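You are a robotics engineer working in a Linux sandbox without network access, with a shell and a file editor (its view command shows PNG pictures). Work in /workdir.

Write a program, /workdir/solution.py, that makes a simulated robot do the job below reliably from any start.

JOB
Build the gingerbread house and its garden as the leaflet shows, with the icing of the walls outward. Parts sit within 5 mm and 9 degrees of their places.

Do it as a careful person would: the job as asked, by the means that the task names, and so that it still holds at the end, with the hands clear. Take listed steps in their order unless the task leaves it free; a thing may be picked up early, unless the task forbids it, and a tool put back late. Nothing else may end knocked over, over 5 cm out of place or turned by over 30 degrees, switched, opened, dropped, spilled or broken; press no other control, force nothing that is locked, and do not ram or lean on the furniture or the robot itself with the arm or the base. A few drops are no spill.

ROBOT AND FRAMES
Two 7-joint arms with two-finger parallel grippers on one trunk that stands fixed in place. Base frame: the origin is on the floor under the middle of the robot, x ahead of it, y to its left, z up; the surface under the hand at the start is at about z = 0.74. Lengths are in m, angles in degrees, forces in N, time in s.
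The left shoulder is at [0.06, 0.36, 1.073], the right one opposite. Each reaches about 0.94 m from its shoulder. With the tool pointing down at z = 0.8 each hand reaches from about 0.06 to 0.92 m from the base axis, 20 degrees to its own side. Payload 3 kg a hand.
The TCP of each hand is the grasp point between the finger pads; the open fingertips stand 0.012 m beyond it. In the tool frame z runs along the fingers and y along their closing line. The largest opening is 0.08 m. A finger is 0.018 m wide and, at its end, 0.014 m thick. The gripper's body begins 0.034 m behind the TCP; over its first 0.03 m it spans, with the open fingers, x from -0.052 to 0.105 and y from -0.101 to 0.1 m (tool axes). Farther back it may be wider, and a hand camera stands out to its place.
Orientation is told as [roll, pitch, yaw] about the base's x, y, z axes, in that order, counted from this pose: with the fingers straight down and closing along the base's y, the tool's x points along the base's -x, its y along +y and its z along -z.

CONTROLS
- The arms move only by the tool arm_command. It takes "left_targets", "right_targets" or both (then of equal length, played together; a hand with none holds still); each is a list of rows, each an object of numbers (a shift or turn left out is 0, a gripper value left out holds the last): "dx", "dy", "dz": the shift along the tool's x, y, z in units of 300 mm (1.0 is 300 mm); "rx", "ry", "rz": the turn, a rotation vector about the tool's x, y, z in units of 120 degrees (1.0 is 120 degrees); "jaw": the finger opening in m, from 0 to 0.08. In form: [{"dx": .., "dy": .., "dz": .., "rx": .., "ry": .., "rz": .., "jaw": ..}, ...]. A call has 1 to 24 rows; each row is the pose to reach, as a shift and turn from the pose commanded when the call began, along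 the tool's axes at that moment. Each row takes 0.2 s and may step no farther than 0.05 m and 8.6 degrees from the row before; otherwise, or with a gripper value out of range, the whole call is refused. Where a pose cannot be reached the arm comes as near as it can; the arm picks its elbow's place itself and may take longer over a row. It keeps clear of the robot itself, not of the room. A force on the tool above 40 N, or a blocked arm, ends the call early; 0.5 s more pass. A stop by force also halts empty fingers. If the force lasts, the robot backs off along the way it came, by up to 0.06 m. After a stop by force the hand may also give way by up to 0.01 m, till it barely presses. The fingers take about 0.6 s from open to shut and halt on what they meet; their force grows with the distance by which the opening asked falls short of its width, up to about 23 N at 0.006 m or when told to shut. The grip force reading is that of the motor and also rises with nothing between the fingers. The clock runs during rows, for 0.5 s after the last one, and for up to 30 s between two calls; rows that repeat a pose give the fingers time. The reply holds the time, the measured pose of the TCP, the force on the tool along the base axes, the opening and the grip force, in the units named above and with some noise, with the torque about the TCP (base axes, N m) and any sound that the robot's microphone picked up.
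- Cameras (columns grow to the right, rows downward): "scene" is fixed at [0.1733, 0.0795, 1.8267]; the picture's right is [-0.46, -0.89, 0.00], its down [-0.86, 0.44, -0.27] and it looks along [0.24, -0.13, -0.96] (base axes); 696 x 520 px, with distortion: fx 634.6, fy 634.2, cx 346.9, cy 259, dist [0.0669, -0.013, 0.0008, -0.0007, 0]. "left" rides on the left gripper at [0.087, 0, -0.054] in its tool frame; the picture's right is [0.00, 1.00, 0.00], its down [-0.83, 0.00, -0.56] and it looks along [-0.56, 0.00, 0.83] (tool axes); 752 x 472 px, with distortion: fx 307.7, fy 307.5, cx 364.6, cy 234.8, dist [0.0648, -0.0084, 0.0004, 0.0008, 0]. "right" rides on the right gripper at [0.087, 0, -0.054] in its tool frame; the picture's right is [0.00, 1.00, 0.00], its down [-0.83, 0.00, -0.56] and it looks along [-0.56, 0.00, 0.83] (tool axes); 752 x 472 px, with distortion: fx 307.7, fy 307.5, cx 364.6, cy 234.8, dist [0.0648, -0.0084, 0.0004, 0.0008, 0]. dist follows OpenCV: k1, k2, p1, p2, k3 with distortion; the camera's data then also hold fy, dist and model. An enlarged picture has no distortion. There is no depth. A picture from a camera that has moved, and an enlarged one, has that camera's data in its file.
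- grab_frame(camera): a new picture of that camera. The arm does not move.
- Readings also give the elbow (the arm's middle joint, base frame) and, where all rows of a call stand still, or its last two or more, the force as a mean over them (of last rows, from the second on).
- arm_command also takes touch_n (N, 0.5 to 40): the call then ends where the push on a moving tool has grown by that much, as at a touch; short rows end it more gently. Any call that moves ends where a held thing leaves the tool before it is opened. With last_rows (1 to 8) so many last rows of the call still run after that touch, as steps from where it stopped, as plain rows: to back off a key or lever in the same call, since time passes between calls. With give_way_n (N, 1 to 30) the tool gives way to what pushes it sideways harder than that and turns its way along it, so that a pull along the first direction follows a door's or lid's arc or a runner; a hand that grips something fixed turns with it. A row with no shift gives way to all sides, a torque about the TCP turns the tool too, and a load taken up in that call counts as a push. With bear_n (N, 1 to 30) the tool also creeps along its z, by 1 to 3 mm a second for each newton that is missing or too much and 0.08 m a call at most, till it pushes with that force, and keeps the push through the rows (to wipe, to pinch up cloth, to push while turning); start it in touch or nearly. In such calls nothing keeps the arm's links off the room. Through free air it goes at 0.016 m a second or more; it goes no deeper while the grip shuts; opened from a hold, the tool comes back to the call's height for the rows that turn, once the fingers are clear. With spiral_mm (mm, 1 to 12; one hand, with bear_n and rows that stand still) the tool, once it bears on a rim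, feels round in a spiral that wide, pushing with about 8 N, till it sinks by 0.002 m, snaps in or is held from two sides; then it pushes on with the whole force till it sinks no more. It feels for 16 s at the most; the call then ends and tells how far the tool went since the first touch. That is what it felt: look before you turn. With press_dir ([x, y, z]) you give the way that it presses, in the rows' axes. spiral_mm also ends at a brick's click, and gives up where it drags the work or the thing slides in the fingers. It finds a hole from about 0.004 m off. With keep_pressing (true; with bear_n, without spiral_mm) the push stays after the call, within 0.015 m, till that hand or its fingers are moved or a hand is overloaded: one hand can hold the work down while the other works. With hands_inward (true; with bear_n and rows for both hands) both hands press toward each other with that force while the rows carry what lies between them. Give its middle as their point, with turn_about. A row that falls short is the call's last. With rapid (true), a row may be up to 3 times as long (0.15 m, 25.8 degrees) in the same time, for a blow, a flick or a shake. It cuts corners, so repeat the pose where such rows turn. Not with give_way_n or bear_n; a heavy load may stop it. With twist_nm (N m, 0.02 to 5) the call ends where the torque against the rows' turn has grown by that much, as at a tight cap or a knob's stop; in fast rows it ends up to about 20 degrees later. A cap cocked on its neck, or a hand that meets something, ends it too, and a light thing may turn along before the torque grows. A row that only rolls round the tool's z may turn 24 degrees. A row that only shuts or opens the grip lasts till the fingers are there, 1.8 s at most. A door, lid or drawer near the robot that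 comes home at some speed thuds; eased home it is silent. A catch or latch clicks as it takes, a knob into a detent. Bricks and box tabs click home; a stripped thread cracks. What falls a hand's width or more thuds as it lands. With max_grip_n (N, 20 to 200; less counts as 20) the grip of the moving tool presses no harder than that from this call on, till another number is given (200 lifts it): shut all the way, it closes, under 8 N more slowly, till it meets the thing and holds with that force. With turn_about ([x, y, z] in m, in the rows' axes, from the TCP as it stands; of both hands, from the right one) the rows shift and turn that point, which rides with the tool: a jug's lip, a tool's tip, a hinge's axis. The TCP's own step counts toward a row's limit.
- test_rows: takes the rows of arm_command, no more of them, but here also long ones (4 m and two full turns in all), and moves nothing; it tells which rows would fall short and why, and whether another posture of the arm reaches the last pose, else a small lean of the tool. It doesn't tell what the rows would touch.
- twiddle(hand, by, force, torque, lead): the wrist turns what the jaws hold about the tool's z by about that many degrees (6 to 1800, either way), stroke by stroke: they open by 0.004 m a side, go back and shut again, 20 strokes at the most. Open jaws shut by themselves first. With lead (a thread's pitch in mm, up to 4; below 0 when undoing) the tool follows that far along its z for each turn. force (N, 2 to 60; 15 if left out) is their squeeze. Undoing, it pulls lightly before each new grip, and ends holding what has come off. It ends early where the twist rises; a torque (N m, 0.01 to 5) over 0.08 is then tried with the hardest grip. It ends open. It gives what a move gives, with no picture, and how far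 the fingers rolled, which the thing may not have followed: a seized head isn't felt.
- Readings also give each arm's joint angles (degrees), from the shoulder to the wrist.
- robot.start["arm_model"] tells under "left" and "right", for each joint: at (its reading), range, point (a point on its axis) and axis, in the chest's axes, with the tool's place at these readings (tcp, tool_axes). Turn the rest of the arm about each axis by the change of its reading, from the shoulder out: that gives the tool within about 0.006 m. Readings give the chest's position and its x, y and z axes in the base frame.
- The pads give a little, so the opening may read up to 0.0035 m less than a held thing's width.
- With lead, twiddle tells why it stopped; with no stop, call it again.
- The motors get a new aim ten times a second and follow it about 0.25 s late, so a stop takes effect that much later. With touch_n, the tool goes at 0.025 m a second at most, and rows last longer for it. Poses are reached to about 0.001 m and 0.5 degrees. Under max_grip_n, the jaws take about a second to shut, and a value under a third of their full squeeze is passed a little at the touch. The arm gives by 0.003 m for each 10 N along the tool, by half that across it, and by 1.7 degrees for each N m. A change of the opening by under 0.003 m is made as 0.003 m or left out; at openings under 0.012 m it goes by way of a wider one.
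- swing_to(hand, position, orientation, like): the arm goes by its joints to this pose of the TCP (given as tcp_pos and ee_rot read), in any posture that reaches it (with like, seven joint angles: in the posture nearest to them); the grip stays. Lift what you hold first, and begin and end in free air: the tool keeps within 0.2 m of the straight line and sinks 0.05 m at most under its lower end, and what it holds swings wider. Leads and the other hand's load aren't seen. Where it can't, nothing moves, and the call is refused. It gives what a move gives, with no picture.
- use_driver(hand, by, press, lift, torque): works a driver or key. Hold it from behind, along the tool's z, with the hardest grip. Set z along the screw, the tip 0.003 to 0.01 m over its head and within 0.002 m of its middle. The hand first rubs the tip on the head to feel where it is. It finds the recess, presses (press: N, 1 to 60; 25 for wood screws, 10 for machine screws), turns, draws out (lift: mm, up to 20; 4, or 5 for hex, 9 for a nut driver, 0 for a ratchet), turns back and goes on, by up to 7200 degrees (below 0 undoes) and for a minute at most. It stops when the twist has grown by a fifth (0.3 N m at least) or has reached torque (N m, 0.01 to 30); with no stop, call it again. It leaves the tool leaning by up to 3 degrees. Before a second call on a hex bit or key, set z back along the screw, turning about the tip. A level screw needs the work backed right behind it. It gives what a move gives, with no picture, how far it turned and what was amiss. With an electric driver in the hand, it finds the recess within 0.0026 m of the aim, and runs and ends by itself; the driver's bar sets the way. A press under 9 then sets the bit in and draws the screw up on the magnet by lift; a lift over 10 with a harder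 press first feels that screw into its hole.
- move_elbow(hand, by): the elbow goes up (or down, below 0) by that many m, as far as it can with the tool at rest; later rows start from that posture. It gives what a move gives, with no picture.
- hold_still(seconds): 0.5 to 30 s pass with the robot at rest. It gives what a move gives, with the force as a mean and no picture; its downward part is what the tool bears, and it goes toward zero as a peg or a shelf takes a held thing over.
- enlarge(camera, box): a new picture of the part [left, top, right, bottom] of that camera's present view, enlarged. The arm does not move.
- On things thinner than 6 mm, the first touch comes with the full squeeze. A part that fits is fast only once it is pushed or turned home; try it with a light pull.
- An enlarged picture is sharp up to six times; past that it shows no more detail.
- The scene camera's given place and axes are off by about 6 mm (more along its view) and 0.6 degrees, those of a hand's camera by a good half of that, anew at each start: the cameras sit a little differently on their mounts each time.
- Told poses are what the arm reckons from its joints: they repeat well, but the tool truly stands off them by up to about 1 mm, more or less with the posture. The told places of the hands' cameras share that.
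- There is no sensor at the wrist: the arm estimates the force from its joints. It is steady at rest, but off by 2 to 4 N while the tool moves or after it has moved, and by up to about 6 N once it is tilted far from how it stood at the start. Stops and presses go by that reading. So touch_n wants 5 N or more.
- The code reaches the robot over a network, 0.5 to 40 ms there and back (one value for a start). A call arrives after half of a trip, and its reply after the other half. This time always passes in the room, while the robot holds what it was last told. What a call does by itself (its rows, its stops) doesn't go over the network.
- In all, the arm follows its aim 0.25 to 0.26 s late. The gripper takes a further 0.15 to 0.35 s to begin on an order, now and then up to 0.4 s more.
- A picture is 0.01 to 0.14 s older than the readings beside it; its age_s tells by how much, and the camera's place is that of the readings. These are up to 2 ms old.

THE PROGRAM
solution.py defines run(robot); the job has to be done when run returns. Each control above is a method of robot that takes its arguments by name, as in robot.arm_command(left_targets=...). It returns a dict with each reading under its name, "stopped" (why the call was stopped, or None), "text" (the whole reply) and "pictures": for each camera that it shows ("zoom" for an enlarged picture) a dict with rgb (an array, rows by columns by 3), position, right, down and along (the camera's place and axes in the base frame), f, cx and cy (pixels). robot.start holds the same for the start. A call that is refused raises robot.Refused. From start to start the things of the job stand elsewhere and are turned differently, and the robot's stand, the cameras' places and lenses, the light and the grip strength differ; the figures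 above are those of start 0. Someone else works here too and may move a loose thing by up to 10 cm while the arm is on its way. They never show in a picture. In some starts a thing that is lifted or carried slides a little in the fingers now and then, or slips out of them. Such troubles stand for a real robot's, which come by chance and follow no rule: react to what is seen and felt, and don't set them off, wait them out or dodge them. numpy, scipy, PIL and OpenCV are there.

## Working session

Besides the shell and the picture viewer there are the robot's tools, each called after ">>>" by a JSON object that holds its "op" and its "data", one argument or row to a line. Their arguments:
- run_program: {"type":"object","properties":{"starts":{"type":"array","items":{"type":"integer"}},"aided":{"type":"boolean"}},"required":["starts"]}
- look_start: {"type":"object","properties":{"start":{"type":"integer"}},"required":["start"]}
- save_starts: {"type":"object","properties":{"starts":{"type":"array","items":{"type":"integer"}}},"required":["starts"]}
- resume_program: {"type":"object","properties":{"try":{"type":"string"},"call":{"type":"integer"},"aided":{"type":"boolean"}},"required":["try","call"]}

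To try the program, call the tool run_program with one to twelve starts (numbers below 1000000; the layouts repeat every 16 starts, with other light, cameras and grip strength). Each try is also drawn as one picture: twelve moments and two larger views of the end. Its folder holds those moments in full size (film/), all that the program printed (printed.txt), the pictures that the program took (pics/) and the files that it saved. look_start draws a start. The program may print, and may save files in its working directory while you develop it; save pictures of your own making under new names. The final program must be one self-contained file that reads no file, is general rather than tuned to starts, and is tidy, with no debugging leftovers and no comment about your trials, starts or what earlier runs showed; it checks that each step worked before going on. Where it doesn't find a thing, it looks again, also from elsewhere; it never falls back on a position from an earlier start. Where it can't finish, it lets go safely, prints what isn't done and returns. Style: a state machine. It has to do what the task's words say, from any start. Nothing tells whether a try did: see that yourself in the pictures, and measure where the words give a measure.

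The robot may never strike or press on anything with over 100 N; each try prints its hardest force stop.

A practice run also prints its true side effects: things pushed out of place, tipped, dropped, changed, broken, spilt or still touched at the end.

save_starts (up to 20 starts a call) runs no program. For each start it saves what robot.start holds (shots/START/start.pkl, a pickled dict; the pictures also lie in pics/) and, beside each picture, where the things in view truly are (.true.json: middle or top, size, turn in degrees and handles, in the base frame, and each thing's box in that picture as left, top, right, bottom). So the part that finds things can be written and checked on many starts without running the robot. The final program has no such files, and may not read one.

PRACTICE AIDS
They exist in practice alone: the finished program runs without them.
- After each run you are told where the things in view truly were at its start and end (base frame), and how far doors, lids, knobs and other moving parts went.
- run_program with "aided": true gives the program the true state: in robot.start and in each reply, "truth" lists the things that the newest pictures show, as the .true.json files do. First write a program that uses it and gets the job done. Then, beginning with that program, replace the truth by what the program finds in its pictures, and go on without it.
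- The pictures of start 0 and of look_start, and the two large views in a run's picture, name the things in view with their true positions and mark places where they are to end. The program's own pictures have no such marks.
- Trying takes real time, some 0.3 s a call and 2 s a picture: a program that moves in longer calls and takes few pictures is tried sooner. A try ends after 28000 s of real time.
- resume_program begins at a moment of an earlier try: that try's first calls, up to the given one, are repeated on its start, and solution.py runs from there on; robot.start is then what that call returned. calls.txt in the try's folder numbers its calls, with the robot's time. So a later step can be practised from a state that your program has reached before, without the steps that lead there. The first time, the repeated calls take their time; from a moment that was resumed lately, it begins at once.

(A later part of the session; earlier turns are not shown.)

>>> {"op": "run_program", "data": {
  "starts": [48,49,50,51,52,54,56,59],
  "aided": true
}}

```text
start 48: the program ran to its end; ended at 2444 s after 1495 calls; force stops 1, the hardest at 40 N; side effects: none; picture: runs/024_start48/film.png
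truly, at the start (base frame, m): iced house base middle [0.47, -0.006, 0.75], turned -88.0 degrees; back gable middle [0.596, 0.32, 0.798], turned -91.0 degrees; front gable middle [0.54, 0.236, 0.798], turned -91.0 degrees; side wall middle [0.486, 0.332, 0.781], turned -91.0 degrees; side wall middle [0.485, 0.226, 0.781], turned -91.0 degrees; lower tree half middle [0.431, 0.332, 0.783], turned -91.0 degrees; gingerbread fence middle [0.376, 0.333, 0.767], turned -91.0 degrees; lower tree half middle [0.43, 0.226, 0.783], turned -91.0 degrees; gingerbread fence middle [0.375, 0.227, 0.767], turned -91.0 degrees; upper tree half middle [0.595, 0.208, 0.782], turned -91.0 degrees; roof panel middle [0.567, -0.263, 0.769], turned -90.0 degrees; candy cane middle [0.429, -0.249, 0.782], turned -90.0 degrees; upper tree half middle [0.541, 0.348, 0.782], turned -91.0 degrees; roof panel middle [0.599, -0.389, 0.769], turned 169.0 degrees; candy cane middle [0.429, -0.385, 0.782], turned -90.0 degrees; sugar stick middle [0.47, -0.175, 0.747], turned 4.0 degrees
truly, at the end (base frame, m): iced house base middle [0.47, -0.006, 0.75], turned -88.0 degrees; back gable middle [0.546, -0.003, 0.8], turned 92.0 degrees; front gable middle [0.453, -0.006, 0.8], turned 92.0 degrees; side wall middle [0.498, 0.037, 0.783], turned -178.0 degrees; side wall middle [0.501, -0.047, 0.783], turned 2.0 degrees; lower tree half middle [0.509, 0.103, 0.785], turned 93.0 degrees; gingerbread fence middle [0.375, 0.088, 0.769], turned -88.0 degrees; lower tree half middle [0.518, -0.112, 0.785], turned -88.0 degrees; gingerbread fence middle [0.385, -0.107, 0.769], turned -88.0 degrees; upper tree half middle [0.518, -0.113, 0.798], turned -178.0 degrees; roof panel middle [0.501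, 0.032, 0.844], turned -88.0 degrees; candy cane middle [0.422, -0.084, 0.784], turned -84.0 degrees; upper tree half middle [0.509, 0.104, 0.798], turned -177.0 degrees; roof panel middle [0.501, -0.041, 0.844], turned -88.0 degrees; candy cane middle [0.415, 0.067, 0.784], turned 90.0 degrees; sugar stick middle [0.501, -0.005, 0.861], turned -178.0 degrees

start 49: the program ran to its end; ended at 1634 s after 974 calls; force stops 0; side effects: none; picture: runs/024_start49/film.png
truly, at the start (base frame, m): iced house base middle [0.439, 0.036, 0.75], turned -96.0 degrees; back gable middle [0.555, 0.367, 0.798], turned -90.0 degrees; front gable middle [0.5, 0.283, 0.798], turned -90.0 degrees; side wall middle [0.445, 0.378, 0.781], turned -90.0 degrees; side wall middle [0.445, 0.272, 0.781], turned -90.0 degrees; lower tree half middle [0.39, 0.378, 0.783], turned -90.0 degrees; gingerbread fence middle [0.335, 0.378, 0.767], turned -90.0 degrees; lower tree half middle [0.39, 0.272, 0.783], turned -90.0 degrees; gingerbread fence middle [0.335, 0.272, 0.767], turned -90.0 degrees; upper tree half middle [0.555, 0.255, 0.782], turned -90.0 degrees; roof panel middle [0.52, -0.216, 0.769], turned -110.0 degrees; candy cane middle [0.37, -0.204, 0.782], turned -92.0 degrees; upper tree half middle [0.5, 0.395, 0.782], turned -90.0 degrees; roof panel middle [0.505, -0.327, 0.769], turned -92.0 degrees; candy cane middle [0.367, -0.34, 0.782], turned -91.0 degrees; sugar stick middle [0.417, -0.272, 0.765], turned -92.0 degrees
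truly, at the end (base frame, m): iced house base middle [0.439, 0.036, 0.75], turned -96.0 degrees; back gable middle [0.515, 0.028, 0.8], turned 84.0 degrees; front gable middle [0.423, 0.037, 0.8], turned -96.0 degrees; lower tree half middle [0.494, 0.139, 0.785], turned 84.0 degrees; gingerbread fence middle [0.359, 0.142, 0.769], turned -96.0 degrees; lower tree half middle [0.472, -0.076, 0.785], turned -96.0 degrees; gingerbread fence middle [0.339, -0.052, 0.769], turned -96.0 degrees; upper tree half middle [0.494, 0.139, 0.798], turned -6.0 degrees; roof panel middle [0.473, 0.069, 0.844], turned -96.0 degrees; candy cane middle [0.395, 0.117, 0.784], turned 83.0 degrees; upper tree half middle [0.471, -0.076, 0.798], turned 174.0 degrees; roof panel middle [0.464, -0.004, 0.844], turned -96.0 degrees; candy cane middle [0.38, -0.034, 0.784], turned -95.0 degrees; sugar stick middle [0.468, 0.033, 0.861], turned -6.0 degrees; red gumdrop middle [0.348, -0.128, 0.749], turned -12.0 degrees; green gumdrop middle [0.385, 0.02, 0.764], turned -88.0 degrees

start 50: the program ran to its end; ended at 1924 s after 1180 calls; force stops 1, the hardest at 40 N; side effects: none; picture: runs/024_start50/film.png
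truly, at the start (base frame, m): iced house base middle [0.565, -0.07, 0.75], turned -90.0 degrees; back gable middle [0.667, 0.257, 0.798], turned -92.0 degrees; front gable middle [0.609, 0.175, 0.798], turned -92.0 degrees; side wall middle [0.557, 0.271, 0.781], turned -92.0 degrees; side wall middle [0.554, 0.165, 0.781], turned -92.0 degrees; lower tree half middle [0.502, 0.273, 0.783], turned -92.0 degrees; gingerbread fence middle [0.447, 0.275, 0.767], turned -92.0 degrees; lower tree half middle [0.499, 0.167, 0.783], turned -92.0 degrees; gingerbread fence middle [0.444, 0.169, 0.767], turned -92.0 degrees; upper tree half middle [0.663, 0.145, 0.782], turned -92.0 degrees; roof panel middle [0.61, -0.321, 0.769], turned -91.0 degrees; candy cane middle [0.472, -0.303, 0.782], turned -91.0 degrees; upper tree half middle [0.613, 0.287, 0.782], turned -92.0 degrees; roof panel middle [0.607, -0.425, 0.769], turned -91.0 degrees; candy cane middle [0.469, -0.439, 0.782], turned -91.0 degrees; sugar stick middle [0.519, -0.37, 0.765], turned -91.0 degrees
truly, at the end (base frame, m): iced house base middle [0.565, -0.07, 0.75], turned -90.0 degrees; back gable middle [0.643, -0.07, 0.8], turned 90.0 degrees; front gable middle [0.549, -0.07, 0.8], turned -90.0 degrees; side wall middle [0.595, -0.112, 0.783], turned 0.0 degrees; lower tree half middle [0.609, 0.038, 0.785], turned -90.0 degrees; gingerbread fence middle [0.476, 0.029, 0.769], turned -90.0 degrees; lower tree half middle [0.609, -0.178, 0.785], turned -90.0 degrees; gingerbread fence middle [0.475, -0.168, 0.769], turned -90.0 degrees; upper tree half middle [0.608, -0.177, 0.798], turned 180.0 degrees; roof panel middle [0.595, -0.034, 0.844], turned -90.0 degrees; candy cane middle [0.513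, -0.146, 0.784], turned -91.0 degrees; upper tree half middle [0.609, 0.038, 0.798], turned -180.0 degrees; roof panel middle [0.595, -0.107, 0.844], turned 90.0 degrees; candy cane middle [0.513, 0.006, 0.784], turned 93.0 degrees; sugar stick middle [0.595, -0.07, 0.861], turned -180.0 degrees; red gumdrop middle [0.475, -0.09, 0.764], turned 49.0 degrees

start 51: the program ran to its end; ended at 2549 s after 1578 calls; force stops 0; side effects: none; picture: runs/024_start51/film.png
truly, at the start (base frame, m): iced house base middle [0.483, -0.002, 0.75], turned -90.0 degrees; back gable middle [0.555, 0.317, 0.798], turned -90.0 degrees; front gable middle [0.5, 0.233, 0.798], turned -90.0 degrees; side wall middle [0.445, 0.328, 0.781], turned -90.0 degrees; side wall middle [0.445, 0.222, 0.781], turned -90.0 degrees; lower tree half middle [0.39, 0.328, 0.783], turned -90.0 degrees; gingerbread fence middle [0.335, 0.328, 0.767], turned -90.0 degrees; lower tree half middle [0.39, 0.222, 0.783], turned -90.0 degrees; gingerbread fence middle [0.335, 0.222, 0.767], turned -90.0 degrees; upper tree half middle [0.555, 0.205, 0.782], turned -90.0 degrees; roof panel middle [0.529, -0.273, 0.769], turned -92.0 degrees; candy cane middle [0.392, -0.255, 0.782], turned -92.0 degrees; upper tree half middle [0.5, 0.345, 0.782], turned -90.0 degrees; roof panel middle [0.565, -0.396, 0.769], turned -95.0 degrees; candy cane middle [0.388, -0.39, 0.782], turned -91.0 degrees; sugar stick middle [0.438, -0.322, 0.765], turned -92.0 degrees
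truly, at the end (base frame, m): iced house base middle [0.483, -0.002, 0.75], turned -89.0 degrees; back gable middle [0.558, -0.001, 0.8], turned 91.0 degrees; front gable middle [0.466, -0.002, 0.8], turned -89.0 degrees; side wall middle [0.512, 0.04, 0.783], turned -179.0 degrees; lower tree half middle [0.525, 0.106, 0.785], turned 91.0 degrees; gingerbread fence middle [0.391, 0.094, 0.769], turned -88.0 degrees; lower tree half middle [0.527, -0.109, 0.785], turned -89.0 degrees; gingerbread fence middle [0.394, -0.101, 0.769], turned -89.0 degrees; upper tree half middle [0.526, -0.11, 0.798], turned -179.0 degrees; roof panel middle [0.512, -0.038, 0.844], turned -89.0 degrees; candy cane middle [0.392, -0.254, 0.782], turned -90.0 degrees; upper tree half middle [0.524, 0.107, 0.798], turned -180.0 degrees; roof panel middle [0.512, 0.035, 0.844], turned -89.0 degrees; candy cane middle [0.433, -0.079, 0.784], turned -83.0 degrees; sugar stick middle [0.515, -0.002, 0.861], turned 1.0 degrees; red gumdrop middle [0.392, -0.024, 0.764], turned 164.0 degrees

start 52: the program ran to its end; ended at 1974 s after 1264 calls; force stops 0; side effects: none; picture: runs/024_start52/film.png
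truly, at the start (base frame, m): iced house base middle [0.487, 0.037, 0.75], turned -94.0 degrees; back gable middle [0.555, 0.367, 0.798], turned -90.0 degrees; front gable middle [0.5, 0.283, 0.798], turned -90.0 degrees; side wall middle [0.445, 0.378, 0.781], turned -90.0 degrees; side wall middle [0.445, 0.272, 0.781], turned -90.0 degrees; lower tree half middle [0.39, 0.378, 0.783], turned -90.0 degrees; gingerbread fence middle [0.335, 0.378, 0.767], turned -90.0 degrees; lower tree half middle [0.39, 0.272, 0.783], turned -90.0 degrees; gingerbread fence middle [0.335, 0.272, 0.767], turned -90.0 degrees; upper tree half middle [0.555, 0.255, 0.782], turned -90.0 degrees; roof panel middle [0.517, -0.213, 0.769], turned -90.0 degrees; candy cane middle [0.379, -0.198, 0.782], turned -90.0 degrees; upper tree half middle [0.5, 0.395, 0.782], turned -90.0 degrees; roof panel middle [0.581, -0.334, 0.769], turned 12.0 degrees; candy cane middle [0.379, -0.334, 0.782], turned -90.0 degrees; sugar stick middle [0.427, -0.265, 0.765], turned -90.0 degrees
truly, at the end (base frame, m): iced house base middle [0.487, 0.037, 0.75], turned -94.0 degrees; back gable middle [0.563, 0.032, 0.8], turned 86.0 degrees; front gable middle [0.47, 0.038, 0.8], turned -94.0 degrees; side wall middle [0.519, 0.076, 0.783], turned 176.0 degrees; side wall middle [0.513, -0.007, 0.783], turned -5.0 degrees; lower tree half middle [0.539, 0.141, 0.785], turned 86.0 degrees; gingerbread fence middle [0.404, 0.141, 0.769], turned -94.0 degrees; lower tree half middle [0.522, -0.074, 0.785], turned -94.0 degrees; gingerbread fence middle [0.389, -0.055, 0.769], turned -94.0 degrees; upper tree half middle [0.521, -0.074, 0.798], turned 175.0 degrees; roof panel middle [0.514, -0.002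, 0.844], turned -94.0 degrees; candy cane middle [0.442, 0.116, 0.784], turned 81.0 degrees; upper tree half middle [0.538, 0.141, 0.798], turned -4.0 degrees; roof panel middle [0.522, 0.071, 0.844], turned 86.0 degrees; candy cane middle [0.43, -0.035, 0.784], turned -94.0 degrees; sugar stick middle [0.516, 0.035, 0.861], turned 176.0 degrees

start 54: the program ran to its end; ended at 1490 s after 928 calls; force stops 0; side effects: none; picture: runs/024_start54/film.png
truly, at the start (base frame, m): iced house base middle [0.584, -0.016, 0.75], turned -91.0 degrees; back gable middle [0.654, 0.319, 0.798], turned -88.0 degrees; front gable middle [0.602, 0.233, 0.798], turned -88.0 degrees; side wall middle [0.544, 0.326, 0.781], turned -88.0 degrees; side wall middle [0.548, 0.22, 0.781], turned -88.0 degrees; lower tree half middle [0.489, 0.324, 0.783], turned -88.0 degrees; gingerbread fence middle [0.434, 0.322, 0.767], turned -88.0 degrees; lower tree half middle [0.493, 0.218, 0.783], turned -88.0 degrees; gingerbread fence middle [0.438, 0.216, 0.767], turned -88.0 degrees; upper tree half middle [0.658, 0.207, 0.782], turned -88.0 degrees; roof panel middle [0.616, -0.272, 0.769], turned -89.0 degrees; candy cane middle [0.477, -0.259, 0.782], turned -89.0 degrees; upper tree half middle [0.598, 0.345, 0.782], turned -88.0 degrees; roof panel middle [0.663, -0.387, 0.769], turned 150.0 degrees; candy cane middle [0.479, -0.395, 0.782], turned -89.0 degrees; sugar stick middle [0.526, -0.325, 0.765], turned -89.0 degrees
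truly, at the end (base frame, m): iced house base middle [0.584, -0.016, 0.75], turned -91.0 degrees; back gable middle [0.66, -0.018, 0.8], turned 89.0 degrees; front gable middle [0.567, -0.016, 0.8], turned -91.0 degrees; side wall middle [0.614, 0.025, 0.783], turned 178.0 degrees; side wall middle [0.613, -0.059, 0.783], turned -1.0 degrees; lower tree half middle [0.629, 0.09, 0.785], turned 89.0 degrees; gingerbread fence middle [0.495, 0.084, 0.769], turned -91.0 degrees; lower tree half middle [0.625, -0.125, 0.785], turned -91.0 degrees; gingerbread fence middle [0.493, -0.112, 0.769], turned -91.0 degrees; upper tree half middle [0.625, -0.125, 0.798], turned 179.0 degrees; roof panel middle [0.613, 0.02, 0.844], turned -91.0 degrees; candy cane middle [0.531, -0.091, 0.784], turned -91.0 degrees; upper tree half middle [0.629, 0.09, 0.798], turned 0.0 degrees; roof panel middle [0.613, -0.054, 0.844], turned -91.0 degrees; candy cane middle [0.533, 0.061, 0.784], turned 92.0 degrees; sugar stick middle [0.615, -0.017, 0.861], turned 179.0 degrees

start 56: the program ran to its end; ended at 1465 s after 912 calls; force stops 0; side effects: none; picture: runs/024_start56/film.png
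truly, at the start (base frame, m): iced house base middle [0.577, 0.043, 0.75], turned 18.0 degrees; back gable middle [0.698, 0.363, 0.798], turned -90.0 degrees; front gable middle [0.642, 0.279, 0.798], turned -90.0 degrees; side wall middle [0.588, 0.375, 0.781], turned -90.0 degrees; side wall middle [0.587, 0.269, 0.781], turned -90.0 degrees; lower tree half middle [0.533, 0.375, 0.783], turned -90.0 degrees; gingerbread fence middle [0.478, 0.375, 0.767], turned -90.0 degrees; lower tree half middle [0.532, 0.269, 0.783], turned -90.0 degrees; gingerbread fence middle [0.477, 0.269, 0.767], turned -90.0 degrees; upper tree half middle [0.697, 0.251, 0.782], turned -90.0 degrees; roof panel middle [0.669, -0.215, 0.769], turned -90.0 degrees; candy cane middle [0.531, -0.201, 0.782], turned -90.0 degrees; upper tree half middle [0.643, 0.391, 0.782], turned -90.0 degrees; roof panel middle [0.676, -0.335, 0.769], turned 25.0 degrees; candy cane middle [0.531, -0.337, 0.782], turned -90.0 degrees; sugar stick middle [0.596, -0.131, 0.747], turned -1.0 degrees
truly, at the end (base frame, m): iced house base middle [0.577, 0.043, 0.75], turned 18.0 degrees; front gable middle [0.581, 0.028, 0.8], turned 17.0 degrees; side wall middle [0.527, 0.059, 0.783], turned -73.0 degrees; lower tree half middle [0.46, 0.052, 0.785], turned 18.0 degrees; gingerbread fence middle [0.51, -0.073, 0.769], turned 17.0 degrees; lower tree half middle [0.667, 0.117, 0.785], turned 18.0 degrees; gingerbread fence middle [0.698, -0.013, 0.769], turned 17.0 degrees; upper tree half middle [0.666, 0.117, 0.798], turned -73.0 degrees; roof panel middle [0.533, 0.06, 0.844], turned 17.0 degrees; candy cane middle [0.52, -0.03, 0.784], turned -163.0 degrees; upper tree half middle [0.461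, 0.052, 0.798], turned -72.0 degrees; roof panel middle [0.602, 0.083, 0.844], turned 17.0 degrees; candy cane middle [0.665, 0.016, 0.784], turned 17.0 degrees; sugar stick middle [0.568, 0.071, 0.861], turned 107.0 degrees; red gumdrop middle [0.572, -0.013, 0.764], turned -157.0 degrees; green gumdrop middle [0.584, -0.049, 0.764], turned -8.0 degrees

start 59: the program ran to its end; ended at 1580 s after 959 calls; force stops 0; side effects: none; picture: runs/024_start59/film.png
truly, at the start (base frame, m): iced house base middle [0.567, -0.053, 0.75], turned 91.0 degrees; back gable middle [0.655, 0.267, 0.798], turned -90.0 degrees; front gable middle [0.6, 0.183, 0.798], turned -90.0 degrees; side wall middle [0.545, 0.278, 0.781], turned -90.0 degrees; side wall middle [0.545, 0.172, 0.781], turned -90.0 degrees; lower tree half middle [0.49, 0.278, 0.783], turned -90.0 degrees; gingerbread fence middle [0.435, 0.278, 0.767], turned -90.0 degrees; lower tree half middle [0.49, 0.172, 0.783], turned -90.0 degrees; gingerbread fence middle [0.435, 0.172, 0.767], turned -90.0 degrees; upper tree half middle [0.655, 0.155, 0.782], turned -90.0 degrees; roof panel middle [0.625, -0.291, 0.769], turned 144.0 degrees; candy cane middle [0.476, -0.306, 0.782], turned -92.0 degrees; upper tree half middle [0.6, 0.295, 0.782], turned -90.0 degrees; roof panel middle [0.611, -0.428, 0.769], turned -91.0 degrees; candy cane middle [0.473, -0.442, 0.782], turned -91.0 degrees; sugar stick middle [0.522, -0.374, 0.765], turned -91.0 degrees
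truly, at the end (base frame, m): iced house base middle [0.567, -0.053, 0.75], turned 91.0 degrees; back gable middle [0.492, -0.054, 0.8], turned -89.0 degrees; front gable middle [0.584, -0.052, 0.8], turned 91.0 degrees; side wall middle [0.538, -0.095, 0.783], turned 0.0 degrees; lower tree half middle [0.526, -0.161, 0.785], turned -89.0 degrees; gingerbread fence middle [0.659, -0.149, 0.769], turned 91.0 degrees; lower tree half middle [0.521, 0.054, 0.785], turned -89.0 degrees; gingerbread fence middle [0.655, 0.046, 0.769], turned 91.0 degrees; upper tree half middle [0.522, 0.054, 0.798], turned -179.0 degrees; roof panel middle [0.537, -0.017, 0.844], turned 91.0 degrees; candy cane middle [0.621, -0.128, 0.784], turned -87.0 degrees; upper tree half middle [0.526, -0.162, 0.798], turned -179.0 degrees; roof panel middle [0.538, -0.09, 0.844], turned -89.0 degrees; candy cane middle [0.618, 0.024, 0.784], turned 89.0 degrees; sugar stick middle [0.537, -0.053, 0.861], turned 1.0 degrees; red gumdrop middle [0.619, -0.072, 0.764], turned 117.0 degrees
```

```bash
cd /workdir/dev; python sum.py 024 | cut -c1-700; cat kin.out | cut -c1-420
```

```text
== 024_start48
0@60: l0.6 [SEAT: has turned in the fingers] MEASURE@82[-2.4 -0.1 -1.2 0.5 1.2 -0.1] stop(SE100) stop(SE101) [SEAT: was held up 9 mm over its place] MEASURE@105 stop(ME113 swing_to stopped (left hand): the held thing left the tool; the commanded pose is now the ) [MEAS: the right arm was stopped: stopped (left hand): the held thing left the tool; the commanded pose is no] SEARCH@116 r1.6 MEASURE@151[ 0.4 -1.3 -2. -0.7 0.2 -0.7]  [1. 1.]s0.1
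1@179: l1.0 MEASURE@197[ 0.8 0.1 -1.1 -0.2 -0.4 -0.1] [SEAT: has turned in the fingers] MEASURE@220[ 0.9 -0.1 -1.2 -0.3 -0.4 0.1] [SEAT: has turned in the fingers] MEASURE@243[ 0.5 -0.8 -1.4 -0.2 -0.3 0.6] stop(SE264) stop(SE265) [SEAT: was held up 11 mm over its place] MEASURE@269[ 1. -0.6 -1.5 0. -0.7 0.8] stop(SE292)  [0.7 0.7]s0.5
2@298: l0.8 MEASURE@313[ 0.5 -0.2 -0.8 -1. 0.5 0.9] [SEAT: has turned in the fingers] MEASURE@340[ 0.2 -0.3 -0. -1.3 0.9 0.5] [SEAT: has turned in the fingers] MEASURE@367[ 0.3 -0.3 -0.1 -1.2 0.7 0.8]  [1.4 2.6]s0.6
3@401: l1.0 stop(SE423) [SEAT: has turned in the fingers] MEASURE@432[ 0.4 -0.1 -2.5 -0.1 0.1 0.8]  [1.1 1.3]s0.2
4@461: r1.2 MEASURE@483[ 2.8 1.7 -4.2 -2. -1. -0.5]  [1.8 0.8]s0.6
5@508: r1.5 MEASURE@529[-1.1 0.2 -4.3 0.7 -1.2 -0.4]  [0.5 0.1]s0.4
6@551: DRAG@559 stop(DR566 arm_command row 6 (right hand): the force on the tool passed its limit at 40 N (the readin) DRAG@574 r6.4  [0.7 0.2]s-0.1
8@635: l1.8 MEASURE@651[ 2.5 -0.9 -10. -0.3 -1.6 -2.1]  [0.3 1.6]s-0.1
11@732: r1.4 [CARR: slipped out of the fingers] SEARCH@752 [SEAR: not found] SEARCH@762 SEARCH@793 SEARCH@819 #514fit_=0.32 SEARCH@844 #524fit_=0.33 SEARCH@869 [SEAR: not found] SEARCH@879 [SEAR: not found] SEARCH@889 [SEAR: not found] SKIPPED
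13@951: r2.3 MEASURE@975[ 0.1 0.5 -0.4 0.3 -0.9 -0.7] [SEAT: has turned in the fingers] MEASURE@1002[ 0.6 0.5 -0.6 0.2 -1.3 -1. ] [SEAT: has turned in the fingers] MEASURE@1029[ 0.5 0.3 -0.7 0.2 -1.3 -0.5]  [1.7 0.9]s0.3
15@1087: r6.9 MEASURE@1109[ 3.7 0. 0.4 0.1 -16.7 0.3] [SEAT: has turned in the fingers] MEASURE@1133 [MEAS: slipped out of the fingers] SEARCH@1139 r6.9 detour(green gumdrop) r6.7 stop(SE1199)  [1.5 0.1]s0.2
16@1206: r3.3 MEASURE@1227[ 0.7 0. -1.2 -0.6 -2.5 0.1] [SEAT: has turned in the fingers] MEASURE@1250[ 0.3 -0.1 -0.9 -1.4 0.1 0.2] [SEAT: has turned in the fingers] MEASURE@1273[ 0.9 -0.2 -0.8 -2.6 -6.5 0.1]  [0.5 0.1]s0.7
18@1327: l2.7 MEASURE@1343[ 0.5 -0.3 -0.7 -1.2 0.1 0.2] [SEAT: has turned in the fingers] MEASURE@1368[ 0.7 -0.5 -1.4 -1.2 -0.1 0.9]  [0.7 0.9]s-0.2
19@1395: l4.8 MEASURE@1410[-2. 0.4 -2.6 0.7 0.2 0.6] [SEAT: has turned in the fingers] MEASURE@1433[-2.1 0.6 -3.1 0.8 0.4 0.2] stop(SE1452) [SEAT: has turned in the fingers] MEASURE@1459[-2.8 0.5 -3.4 0.6 0.6 -0.1] stop(SE1478) stop(SE1479)  [0.6 0.6]s6.2
END calls 1495 cpu 364
== 024_start49
6@222: r5.0 detour(lollipop) r5.6 MEASURE@278[-0.4 0.9 0. 0.9 -0.9 -1.6]  [0.2 0.4]s0.6
7@300: l1.6 [SEAT: has turned in the fingers] MEASURE@327[ 0.5 -0.1 0.3 -0. -0.8 -0.2]  [0.7 1. ]s-0.1
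14@619: [PLAN: no grip would bring to its place] SEARCH@645 [PLAN: no grip would bring to its place] [PLAN: no grip would bring to its place] SEARCH@692 [PLAN: no grip would bring to its place] r3.4 detour(red gumdrop) MEASURE@741[ 1. 1.4 -0.7 3.8 -4.2 -0. ] [PLAN: no grip would bring to its place] [PLAN: no grip would bring to its place] SKIPPED
17@844: [PLAN: no grip would bring to its place] [PLAN: no grip would bring to its place] [PLAN: no grip would bring to its place] [PLAN: no grip would bring to its place] [PLAN: no grip would bring to its place] [PLAN: no grip would bring to its place] [PLAN: no grip would bring to its place] SKIPPED
END calls 974 cpu 240
== 024_start50
5@197: r1.2 MEASURE@217[-3.3 0.6 -3.3 0.1 1.6 -0.1] [VERI: does not sit in its place] SEARCH@248 #157refi=0.32 r2.2  [0.9 0.3]s0.8
7@311: r0.9 MEASURE@326[ 0.3 0. 0.1 -0.5 -0.3 0.6] [SEAT: has turned in the fingers] MEASURE@351[ 0.3 0.3 0.2 -0.6 -0.4 -0.4] [SEAT: has turned in the fingers] MEASURE@377[ 0.6 0.3 0. -0.4 -0.5 -0.4]  [1.1 1.8]s0.9
11@482: r4.1 detour(lollipop) stop(SE509) r5.4 MEASURE@533[-0.4 0.1 -0.1 -0.3 -1. -0.4] [VERI: does not sit in its place] l2.0 MEASURE@589[-0.2 -0.2 0.6 0.2 0.1 -0.1] [SEAT: has turned in the fingers] MEASURE@614[-0.1 -0.1 0.3 0.1 0.1 -0.2] [VERI: does not sit in its place] l3.1 MEASURE@670[-0.2 -0. -0.2 -0.1 0.6 1. ] [VERI: does not sit in its place] l1.6 MEASURE@723[ 0.5 0.1 0.1 0.2 -0.3 1.2]  [1.6 0.6]s-0.1
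13@800: r1.9 MEASURE@822[-2.8 -1.7 0.6 -1.6 2.6 1.4] stop(SE844) [SEAT: has turned in the fingers] MEASURE@851[-3.2 -1.6 0.5 -1.3 2.5 1.7] [SEAT: has turned in the fingers] MEASURE@879[-3.7 -1.3 0.6 -1.2 3.2 1.4]  [1.8 0.8]s-0.2
15@936: r6.9 detour(green gumdrop) r6.5 MEASURE@984[ 0.6 2.6 -2.2 3.2 -1.1 -1.6]  [1.7 0.4]s0.4
16@1017: [PLAN: no grip would bring to its place] [PLAN: no grip would bring to its place] [PLAN: no grip would bring to its place] [PLAN: no grip would bring to its place] [PLAN: no grip would bring to its place] [PLAN: no grip would bring to its place] [PLAN: no grip would bring to its place] SKIPPED
17@1081: DRAG@1089 stop(DR1096 arm_command row 6 (right hand): the force on the tool passed its limit at 40 N (the readin) r7.4  [0.8 0.1]s-0.1
END calls 1180 cpu 266
== 024_start51
2@111: l1.0 [SEAT: has turned in the fingers] MEASURE@141[ 0.1 0.2 -1.4 -0.3 -0. 0.7]  [1. 0.8]s0.8
3@167: l1.4 stop(SE189) stop(SE190) [SEAT: was held up 8 mm over its place] MEASURE@196[-0.5 -0.7 -0.7 -0.7 0.2 -0.4] stop(SE217)  [1.1 0.7]s0.3
4@225: r1.3 MEASURE@247[ 2.7 0.6 -2.5 -2.3 -0.7 -1.2]  [0.7 0.6]s0.1
10@408: l2.4 stop(SE428) stop(SE429) [SEAT: was held up 11 mm over its place] MEASURE@435[ 3.5 0.2 1.8 0.7 -0.9 1.8]  [1.4 0.9]s0.1
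11@462: l4.1 detour(lollipop) r6.7 MEASURE@518[-0.3 0.4 -1.3 -0.1 4.3 0.3] [SEAT: has turned in the fingers] stop(RE543 arm_command row 6 (right hand): the held thing left the tool; the commanded pose is now th) [RECO: the right hand was held up] SEARCH@546 #311fit_=0.40 #312fit_=0.37 l1.8 MEASURE@578[ 0. -0. 0.3 1.4 -35.4 1.2] stop(SE598) [VERI: does not sit in its place] l0.9 MEASURE@634[-0.6 0.1 0. 0.3 -6.3 1.1] [VERI: does not sit in its place] l2.2 MEASURE@687[ 0.7 -0.6 0.6 -0.3 -7.5 1.5] [VERI: does not sit in its place] l0.9 MEASURE@740[-0.9 0. 0.8 0.4 -1.2 1.4] [SEAT: has turned in the fingers] MEASURE@766[-1. 0. 0.5 0.3 -1. 1.3] [SEAT: has turned in the fingers] MEASURE@795[-0.8 0.3
12@878: r3.1 MEASURE@901[-1.5 0.4 0.2 0.4 1.1 0.8] stop(SE918) [SEAT: the right hand was held up] MEASURE@922[-1.9 0.9 0.3 0.9 1.7 0.8] stop(SE938) [SEAT: the right hand was held up] MEASURE@942[-2.6 1.2 0.8 1. 2.5 0.5] stop(SE958) [SEAT: the right hand was held up] MEASURE@962[-3. 1.4 1.2 1.1 2.9 -0. ] stop(SE978) [SEAT: the right hand was held up] MEASURE@982[-3.3 1.6 1.3 1.4 3.1 0.2] stop(SE998) [SEAT: the right hand was held up] MEASURE@1004[-4.6 1.7 3.4 1.4 3.4 -0.1] r3.4 MEASURE@1051[-1.5 -0.2 0.9 -0.3 2.7 0.8] stop(SE1068) [SEAT: the right hand was held up] MEASURE@1072[-2.2 -0. 1.2 -0. 3.4 0.8] stop(SE1088) [SEAT: the right hand was held up] MEASURE@1094[ 0.6 -0.1 -0. -0.3 -0.2 -0.8]
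13@1116: r2.9 MEASURE@1138[-1.5 -0.6 0. -0.7 1. 0.1] [SEAT: has turned in the fingers] MEASURE@1165[-2.5 -0.6 1.6 -0.6 3. 0.1] [SEAT: has turned in the fingers] MEASURE@1192[-3.2 -0.7 1.5 -0.4 3.7 1. ]  [0.9 1.5]s0.2
14@1218: r6.5 [SEAT: has turned in the fingers] MEASURE@1250[ 0.3 0.4 1.3 0.7 -3.1 -0.1] [SEAT: has turned in the fingers] MEASURE@1273[ 1.5 0.2 2.1 1.2 -12.3 0.4]  [2.7 7.3]s-0.6
16@1329: r5.1 stop(CA1350 arm_command row 4 (right hand): the held thing left the tool; the commanded pose is now th) [CARR: the right hand was held up] SEARCH@1353 [SEAR: not found] SEARCH@1364 #858refi=0.00 SEARCH@1396 [SEAR: not found] SEARCH@1407 l4.7 stop(SE1440)  [0.9 0.6]s0.9
19@1512: r4.8 [SEAT: the base was not seen in its place] MEASURE@1544[-0.6 0.4 0.6 -0.2 0.7 -1.9]  [0.8 1.6]s0.5
END calls 1578 cpu 327
== 024_start52
0@60: l0.7 MEASURE@74[-0.9 -0. -1.4 0.5 0.6 -0.7] [SEAT: has turned in the fingers] MEASURE@97[-1.4 -0.3 -1.2 0.4 1. -1. ] [SEAT: has turned in the fingers] MEASURE@120[-1.5 -0.2 -1.6 0.4 1. -0.9] stop(SE137)  [1. 1.4]s0.8
1@150: l1.0 MEASURE@166[-0. -0.7 -1.4 -0.2 0.2 0.9]  [1.1 1. ]s0.2
2@193: l1.1 MEASURE@208[ 0.3 0.4 -1. 0. 0.1 1.9] [SEAT: has turned in the fingers] MEASURE@235[ 0.3 0.4 -1. 0.1 0.2 1.9] [SEAT: has turned in the fingers] MEASURE@262[ 0.3 0.5 -1. 0. 0.2 2. ]  [1. 1.6]s0.7
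3@295: l1.3 MEASURE@314[-1.3 -0.4 -0.9 -0.6 0. 1.8] [SEAT: has turned in the fingers] MEASURE@341[-1. -0.9 -1.4 -0.5 0.1 0.9] [SEAT: has turned in the fingers] MEASURE@372[-1.4 -1.4 -1.4 -0.6 0.2 0.3]  [2. 1.6]s0.3
4@406: r1.4 MEASURE@428[ 2.6 1.7 -4.1 -2.4 -1.2 -0.8]  [2.3 0.7]s-0.3
5@452: r1.5 MEASURE@475[-3.2 0.2 -3.2 -0. 1.3 0.3]  [0.8 0.5]s0.2
8@550: l2.3 [SEAT: has turned in the fingers] MEASURE@574[ 1.6 0.4 -1.2 0.3 -0.3 1.1] stop(SE593) stop(SE594)  [0.9 0.5]s6.8
11@663: l7.1 MEASURE@689[-0.5 0.1 -0.2 0.1 -1.6 1.3] [VERI: does not sit in its place] SEARCH@727 l1.9 #503appr=0.39 l2.4 MEASURE@773[ 0.4 0.1 -0.3 0.1 -15.2 1.1] [VERI: does not sit in its place] l1.1 MEASURE@828[-0.4 0.3 1.3 -0.1 4.4 0.7]  [2. 0.7]s0.1
12@852: #568fit_=0.49 r3.2 MEASURE@873[ -3.2 -1.1 -10.6 -0.3 2.6 4. ]  [2.8 1.1]s0.4
13@898: r3.0 MEASURE@921[-0.4 0.7 0.7 0.3 -0.2 -0.7] [SEAT: has turned in the fingers] MEASURE@947[-0.2 0.7 0.3 0.3 -0.6 -0.7]  [2.4 2.2]s0.3
15@1006: r6.3 [SEAT: has turned in the fingers] MEASURE@1036[ 3.7 -0.1 -7.2 -0.3 -2.1 -0. ] [SEAT: has turned in the fingers] MEASURE@1059[ 2.1 -0.1 -0.6 -0.3 -2. -0.1]  [1.4 0.1]s0.0
16@1081: l7.0 MEASURE@1107[-1. 0.4 -3.8 1.9 2. -1.4]  [1.2 0.1]s0.2
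-1@1219: side wall: no longer in its place
3@1242: #843fit_=0.43
END calls 1264 cpu 256
== 024_start54
1@84: l0.8 MEASURE@100[ 1. -0.1 -1.5 0.2 -0.5 0.4]  [0.8 0.7]s0.2
3@155: l0.9 MEASURE@169[-0.7 -0.4 -2.3 -0.1 -0.1 1.2]  [1. 1.6]s0.3
5@224: r1.4 MEASURE@245[ 2.7 -0. -2.8 0.4 -0.3 0.5]  [0.6 0.4]s-0.2
11@400: l8.2 MEASURE@427[-0.1 -0.1 -0.3 -0. -1.2 -0.2] [SEAT: has turned in the fingers] MEASURE@451[ 0.2 -0.1 -0.3 0.6 -1.8 0.1] [SEAT: has turned in the fingers] MEASURE@474[ 0.5 -0.1 -0.4 0.4 -1.8 0.6]  [3.4 4.1]s0.6
-1@778: lollipop: no longer in its place
11@808: l0.7 MEASURE@825[-0.3 0.1 -0. -0.1 0.9 0.7] [VERI: does not sit in its place] l0.7 MEASURE@878[-1.1 0. -0. 0.1 -0.3 -0.2]  [0.8 0.1]s0.7
END calls 928 cpu 190
== 024_start56
1@85: l0.8 MEASURE@100[ 0.3 -0.3 -5.9 0.1 0.2 0.4]  [2. 1.7]s0.6
4@183: r1.6 MEASURE@204[ 2.9 -0.2 -4.5 0. -2.4 -0.3]  [0.4 0.8]s-0.4
8@309: l1.1 stop(CA321 swing_to stopped (left hand): the held thing left the tool; the commanded pose is now the ) [CARR: the left arm was stopped: stopped (left hand): the held thing left the tool; the commanded pose is now] SEARCH@324 l1.7  [1.1 1.5]s-0.1
13@511: r1.9 MEASURE@533 [MEAS: the left hand was held up] MEASURE@546 [MEAS: the left hand was held up] MEASURE@561[-0.9 -0.8 0.1 -0.1 0.5 1.8] [SEAT: has turned in the fingers] MEASURE@588[-1.3 -0.2 0. 0. 1. 0.9] [SEAT: has turned in the fingers] MEASURE@613[-1.6 -0.1 0.4 -0. 0.9 0.4]  [2. 2.6]s0.3
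-1@812: lollipop: no longer in its place
END calls 912 cpu 210
== 024_start59
2@107: l0.6 MEASURE@121[-0.4 -1.1 0.9 -0.5 0.1 -0.3] stop(SE141)  [1.1 0.4]s0.1
3@149: l0.9 MEASURE@165[-2.2 -0.5 0.6 -0.4 0.4 0.4] [SEAT: has turned in the fingers] MEASURE@195[-1.9 -0.4 -0. -0.5 0.3 0.5] [SEAT: has turned in the fingers] MEASURE@225[-2.8 -0.4 0.3 -0.5 0.3 0.7]  [0.3 0.3]s-0.1
11@440: r4.4 detour(lollipop) r5.1 MEASURE@489[-0. -0.4 -0.3 0.5 0.2 0.1]  [4.1 4.8]s0.4
15@645: [PLAN: no grip would bring to its place] [PLAN: no grip would bring to its place] [PLAN: no grip would bring to its place] [PLAN: no grip would bring to its place] [PLAN: no grip would bring to its place] [PLAN: no grip would bring to its place] [PLAN: no grip would bring to its place] SKIPPED
16@726: [PLAN: no grip would bring to its place] [PLAN: no grip would bring to its place] [PLAN: no grip would bring to its place] [PLAN: no grip would bring to its place] [PLAN: no grip would bring to its place] [PLAN: no grip would bring to its place] [PLAN: no grip would bring to its place] SKIPPED
18@836: l2.8 MEASURE@852[-0.2 0.4 -0.9 1.7 -2.4 -0.7] [SEAT: has turned in the fingers] MEASURE@877[-0.1 0.9 -0.6 1.6 -2.3 -0.1] [SEAT: has turned in the fingers] MEASURE@904[ 0.1 0.8 -0.5 1.5 -2.6 -0.7] stop(SE925)  [2.9 3.7]s-0.4
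END calls 959 cpu 224
0 0:l0.6 1:l0.9 2:l0.8 3:l1.1 4:r1.3 5:r1.4 6:DRAG r6.0 7:l1.0 8:l1.7 9:l2.3 10:l2.2 11:r1.4 12:r2.9 13:r2.2 14:r6.5 15:r6.7 16:l3.4 17:r5.0 18:l2.7 19:r4.7 | moves 341 cpu 110
1 0:l0.7 1:l0.8 2:l1.1 3:l1.4 4:r1.3 5:r1.7 6:r5.1>(lolli) r5.5 7:l1.5 8:l2.3 9:l2.4 10:l2.3 11:r6.7 12:r3.2 13:r3.8 14:r5.7>(red g) r6.3 15:r6.4 16:r5.1 17:[PLAN:no grip would bring the part to its place] [PLAN:no grip would bring the part to its place] [PLAN:no grip would bring the part to its place] 18:l3.2 19:r7.7 | moves 355 cpu 116
2 0:l0.5 1:l0.9 2:l0.8 3:l0.9 4:r1.2 5:r1.2 6:r4.5 7:r0.9 8:l1.3 9:l2.5 10:l2.1 11:r4.0>(lolli) r6.7 12:r2.1 13:r1.8 14:r6.5 15:r3.9>(green) r6.6 16:[PLAN:no grip would bring the part to its place] [PLAN:no grip would bring the part to its place] [PLAN:no grip would bring the part to its place] 17:r6.3 18:l2.8 19:l4.8 | moves 349 cpu 119
3 0:l0.6 1:l0.8 2:l1.0 3:l1.4 4:r1.3 5:r1.4 6:r5.3 7:l1.3 8:l2.2 9:l2.2 10:l2.2 11:l4.3>(lolli) (PLAN 16s) r8.5 12:r3.1 13:r2.7 14:r6.4 15:r6.5 16:r4.4 17:l3.6 18:l2.9 19:r4.8 | moves 353 cpu 121
4 0:l0.7 1:l0.8 2:l1.1 3:l1.4 4:r1.4 5:r1.5 6:r5.5 7:l1.5 8:l2.3 9:l2.2 10:l2.2 11:l5.6 12:r3.2 13:r3.0 14:r6.4 15:r6.5 16:l4.4 17:r6.6 18:l3.3 19:l8.7 | moves 329 cpu 88
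5 0:l1.0 1:r7.6>(lolli) l0.9 2:l1.2 3:l1.4 4:r1.2 5:r1.5 6:DRAG r7.2 7:l2.2 8:l2.1 9:l2.2 10:l2.1 11:r4.9>(lolli) r6.7 12:r2.4 13:r3.3 14:r6.3 15:r6.3 16:r5.0 17:r6.7 18:r3.3 19:l7.8 | moves 369 cpu 142
6 0:l0.5 1:l0.8 2:l0.7 3:l0.9 4:r1.4 5:r1.4 6:r4.9 7:l1.3 8:l1.3 9:l2.3 10:l2.1 11:l8.8 12:r2.2 13:r1.7 14:r7.4 15:r6.6 16:r3.4 17:r3.5 18:l2.6 19:l5.0 | moves 328 cpu 113
8 0:l0.6 1:l0.8 2:l0.8 3:l0.4 4:r1.6 5:r2.4 6:r6.4 7:l0.9 8:l1.1 9:l1.9 10:l1.9 11:r2.7 12:r1.8 13:r1.9 14:r6.3 15:r6.4 16:r2.8 17:r3.1 18:l3.3 19:l4.1 | moves 310 cpu 121
7 0:l0.6 1:l1.1 2:l0.9 3:l1.3 4:r1.2 5:r1.4 6:r5.0>(lolli) r5.3 7:l1.5 8:l2.3 9:l2.4 10:l2.2 11:r6.7 12:r2.7 13:r3.3 14:r3.1>(red g) (PLAN 16s) r6.7 15:r8.3>(green) r6.9 16:[PLAN:no grip would bring the part to its place] [PLAN:no grip would bring the part to its place] [PLAN:no grip would bring the part to its place] 17:[PLAN:no grip would bring the part to its place] [PLAN:no grip would bring the part to its place]
10 0:l0.6 1:l0.7 2:l0.8 3:l1.0 4:r1.4 5:r1.4 6:r4.8 7:l1.1 8:l1.6 9:l2.2 10:l2.1 11:l4.0 12:r2.7 13:r2.3 14:r9.0 15:r6.6 16:r3.7 17:r8.7>(red g) r3.6 18:l2.8 19:l5.6 | moves 343 cpu 119
9 0:l0.8 1:l0.9 2:l1.8 3:l1.5 4:r1.9 5:r1.3 6:r5.6 7:l1.3 8:l2.2 9:l1.9 10:l2.2 11:r3.6>(lolli) r6.8 12:r3.4 13:r3.5 14:r6.0 15:r6.3 16:r4.3 17:r3.3 18:r3.1 19:r5.4 | moves 334 cpu 154
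11 0:l1.1 1:l0.4 2:l0.6 3:l0.9 4:r1.3 5:r1.2 6:r4.6 7:l1.3 8:l0.9 9:l2.0 10:l2.1 11:r4.3>(lolli) r6.1 12:r1.7 13:r2.4 14:r6.5 15:r7.2 16:[PLAN:no grip would bring the part to its place] [PLAN:no grip would bring the part to its place] [PLAN:no grip would bring the part to its place] 17:r3.4 18:l2.7 19:r4.5 | moves 335 cpu 130
12 0:l0.5 1:l0.9 2:l0.7 3:l0.9 4:r1.5 5:r2.0 6:r5.2>(lolli) r4.7 7:r1.0 8:l1.3 9:l2.4 10:l2.1 11:r6.9 12:r2.2 13:r1.6 14:r6.5 15:r8.2 16:r10.3>(green) r2.7 17:r3.5 18:l2.7 19:l4.6 | moves 353 cpu 119
13 0:l0.6 1:l0.7 2:l0.7 3:l0.7 4:r2.4 5:r1.4 6:r5.1>(lolli) r4.8 7:l1.0 8:l1.3 9:l2.2 10:l2.1 11:r6.7 12:r2.6 13:r1.9 14:r7.1 15:r6.6 16:r6.8 17:l6.1 18:l2.8 19:l4.5 | moves 347 cpu 114
14 0:l0.6 1:l1.1 2:l0.9 3:l1.2 4:r1.1 5:r1.5 6:r5.8 7:l1.4 8:l2.1 9:l2.4 10:l2.2 11:r10.3>(lolli) r6.8 12:r2.7 13:r6.1 14:r6.4 15:r6.6 16:l3.3 17:[PLAN:no grip would bring the part to its place] [PLAN:no grip would bring the part to its place] [PLAN:no grip would bring the part to its place] 18:l2.8 19:r3.9 | moves 339 cpu 136
15 0:l0.6 1:l0.8 2:l0.8 3:l1.0 4:r1.4 5:r1.3 6:r4.6 7:l1.2 8:l1.7 9:l2.2 10:l2.2 11:r8.2>(lolli) r6.6 12:r3.2 13:r2.0 14:r6.8 15:r6.6 16:r4.8 17:[PLAN:no grip would bring the part to its place] [PLAN:no grip would bring the part to its place] [PLAN:no grip would bring the part to its place] 18:l2.9 19:l5.6 | moves 335 cpu 121
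```

```bash
cd /workdir/dev; cat show.py; grep -n "has_slipped\|SETBACK\|^[0-9]* [A-Z]" ../runs/024_start52/log.txt | sed -n 1,60p | cut -c1-170
```

```text
"""show.py RUN idx idx ... : overlays of recorded fits -> pics/a.png ; 'f' prefix = full picture"""
from off import *
import glob,sol
def load(run):
    d=glob.glob(f'/workdir/runs/*{run}')[-1]; return d,pickle.load(open(d+'/rec.pkl','rb'))
def unpack(L): return [Body(getattr(sol,n),p) for n,p in L]
def views(d,r):
    out=[]
    for v in r['views']:
        calls=[l.split() for l in open(d+'/calls.txt') if l[0].isdigit()]
        k=[int(l[0]) for l in calls if l[3] in('grab_frame','enlarge')].index(v['n'])
        f=sorted((g for g in glob.glob(d+'/pics/*.png') if '/000_' not in g),key=lambda g:int(os.path.basename(g).split('_')[0]))[k]
        p=dict(rgb=cv2.imread(f)[...,::-1],f=v['focus'][0],fy=v['focus'][1],cx=v['middle'][0]+.5,cy=v['middle'][1]+.5,dist=v['lens'])
        out.append(View(p,v['pose'],unpack(v['hands']),v['gain'])); out[-1].n=v['n']
    return out
if __name__=='__main__':
    ims=[];full=False
    for a in sys.argv[1:]:
        if 'start' in a: d,R=load(a); continue
        full=a[0]=='f'; k=int(a.lstrip('f')); r=R['rec'][k]; b=Body(getattr(sol,r['name']),r['pose']); sc=unpack(r['scene'])
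        for v in views(d,r):
            im=draw(v,[b]+sc,[b]+sc) if full else draw(v,[b],sc,crop=b,size=380)
            ims.append(label(im,f"#{k} {r['who']} {r['name']} v{v.n} q{r['q']:.2f}"))
    grid(ims,2 if full else min(4,len(ims)))
57:0 CHOOSE call 60 clock 80
58:0 PLAN call 60 clock 80
60:0 PICK call 60 clock 80
63:0 CARRY call 69 clock 118
65:0 ALIGN call 72 clock 125
68:   #49 has_slipped GABLE v[74] q=0.54/0.54 d=[ 0.  -0.2 -0.2 -0.2 -0.1 -0.5] T [-0.5 -0.1 -0.3] 0
69:   #50 has_slipped GABLE v[74] q=0.95/0.95 d=[ 12.1  -2.  -13.9  -1.2  -6.1  -0.9]
70:0 MEASURE call 74 clock 126
81:0 ALIGN call 83 clock 139
84:   #61 has_slipped GABLE v[85] q=0.51/0.51 d=[ 0.6 -0.1 -0.1  0.  -0.2 -0.3] T [ 0.6 -0.3  1.8] 1
85:   #62 has_slipped GABLE v[85] q=0.96/0.96 d=[ 13.5  -1.8 -12.2  -1.7  -7.1  -0. ]
86:0 ALIGN call 87 clock 143
89:   #65 has_slipped GABLE v[89] q=0.50/0.50 d=[ 0.5 -0.2 -0.2 -0.1 -0.2 -0.4] T [0.9 0.  1.5] 1
90:   #66 has_slipped GABLE v[89] q=0.96/0.96 d=[ 14.3  -1.7 -11.1  -1.5  -8.   -0.1]
91:0 SEAT call 89 clock 144
94:   #69 has_slipped GABLE v[93] q=0.54/0.54 d=[ 0.6 -0.4 -0.2 -0.1 -0.3 -0.3] T [1.1 0.2 1.4] 1
95:   #70 has_slipped GABLE v[93] q=0.88/0.88 d=[ 14.6  -1.   -3.8  -0.7 -10.2   0.1] T [1.5 4.2 7.7] 1
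96:   SETBACK the part has turned in the fingers
97:0 RECOVER call 93 clock 149
98:0 CARRY call 94 clock 152
100:0 ALIGN call 95 clock 153
103:   #73 has_slipped GABLE v[97] q=0.52/0.52 d=[ 0.7 -0.1 -0.5  0.1 -0.3 -0.3] T [ 0.3 -0.   2.2] 1
104:   #74 has_slipped GABLE v[97] q=0.92/0.92 d=[ 18.5  -1.6  -6.3  -1.3 -12.7  -0.2]
105:0 MEASURE call 97 clock 154
116:0 ALIGN call 106 clock 168
119:   #85 has_slipped GABLE v[108] q=0.53/0.53 d=[ 0.4 -0.2 -0.1 -0.  -0.2 -0.4] T [ 0.9 -0.3  1.4] 1
120:   #86 has_slipped GABLE v[108] q=0.86/0.86 d=[ 15.   -1.3 -10.7  -1.3  -8.6   0.1]
121:0 ALIGN call 110 clock 172
124:   #89 has_slipped GABLE v[112] q=0.51/0.51 d=[ 0.4 -0.4 -0.5 -0.2 -0.2 -0.3] T [ 0.9 -0.5  1.6] 0
125:   #90 has_slipped GABLE v[112] q=0.93/0.93 d=[ 17.7  -1.2  -7.   -1.1 -11.9   0.1]
126:0 SEAT call 112 clock 173
129:   #93 has_slipped GABLE v[116] q=0.53/0.53 d=[ 0.6 -0.6 -0.2 -0.3 -0.3 -0.1] T [ 1.1 -0.4  1.7] 1
130:   #94 has_slipped GABLE v[116] q=0.97/0.97 d=[ 10.6  -1.4 -13.4  -1.5  -4.5   0.3]
131:   SETBACK the part has turned in the fingers
132:0 RECOVER call 116 clock 178
133:0 CARRY call 117 clock 181
135:0 ALIGN call 118 clock 182
138:   #97 has_slipped GABLE v[120] q=0.50/0.50 d=[ 0.4 -0.2 -0.5 -0.1 -0.2 -0.3] T [ 0.9 -0.8  1.6] 1
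139:   #98 has_slipped GABLE v[120] q=0.91/0.91 d=[ 18.8  -1.2  -6.6  -1.2 -12.9   0.1]
140:0 MEASURE call 120 clock 183
151:0 ALIGN call 129 clock 197
154:   #109 has_slipped GABLE v[131] q=0.54/0.54 d=[ 0.6 -0.2 -0.2 -0.  -0.2 -0.4] T [ 1.2 -0.2  2. ] 0
155:   #110 has_slipped GABLE v[131] q=0.94/0.94 d=[ 12.7  -1.  -13.4  -1.2  -5.9   0.3]
156:0 ALIGN call 133 clock 201
159:   #113 has_slipped GABLE v[135] q=0.52/0.52 d=[ 0.5 -0.3 -0.1 -0.1 -0.1 -0.4] T [ 0.8 -0.7  1.9] 1
160:   #114 has_slipped GABLE v[135] q=0.95/0.95 d=[ 14.8  -1.2 -11.5  -1.2  -8.1   0.1]
161:0 SEAT call 135 clock 202
163:0 RELEASE call 138 clock 208
164:0 VERIFY call 141 clock 212
174:1 CHOOSE call 150 clock 223
175:1 PLAN call 150 clock 223
177:1 PICK call 150 clock 223
180:1 CARRY call 160 clock 246
182:1 ALIGN call 164 clock 256
185:   #126 has_slipped GABLE v[166] q=0.69/0.69 d=[-0.6  0.4 -0.5  0.5  0.5  0.1] T [-0.2 -0.5  1.1] 1
186:   #127 has_slipped GABLE v[166] q=0.95/0.95 d=[-9.6  2.3 -7.   1.4  6.  -0.9]
187:1 MEASURE call 166 clock 257
198:1 ALIGN call 178 clock 283
201:   #138 has_slipped GABLE v[180] q=0.80/0.80 d=[-0.9 -0.1 -0.2 -0.   0.5 -0. ] T [-0.3 -0.3  2.7] 1
202:   #139 has_slipped GABLE v[180] q=0.94/0.94 d=[-10.2   3.1  -4.3   1.7   6.7  -1.6] T [1.2 2.7 8.3] 1
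```

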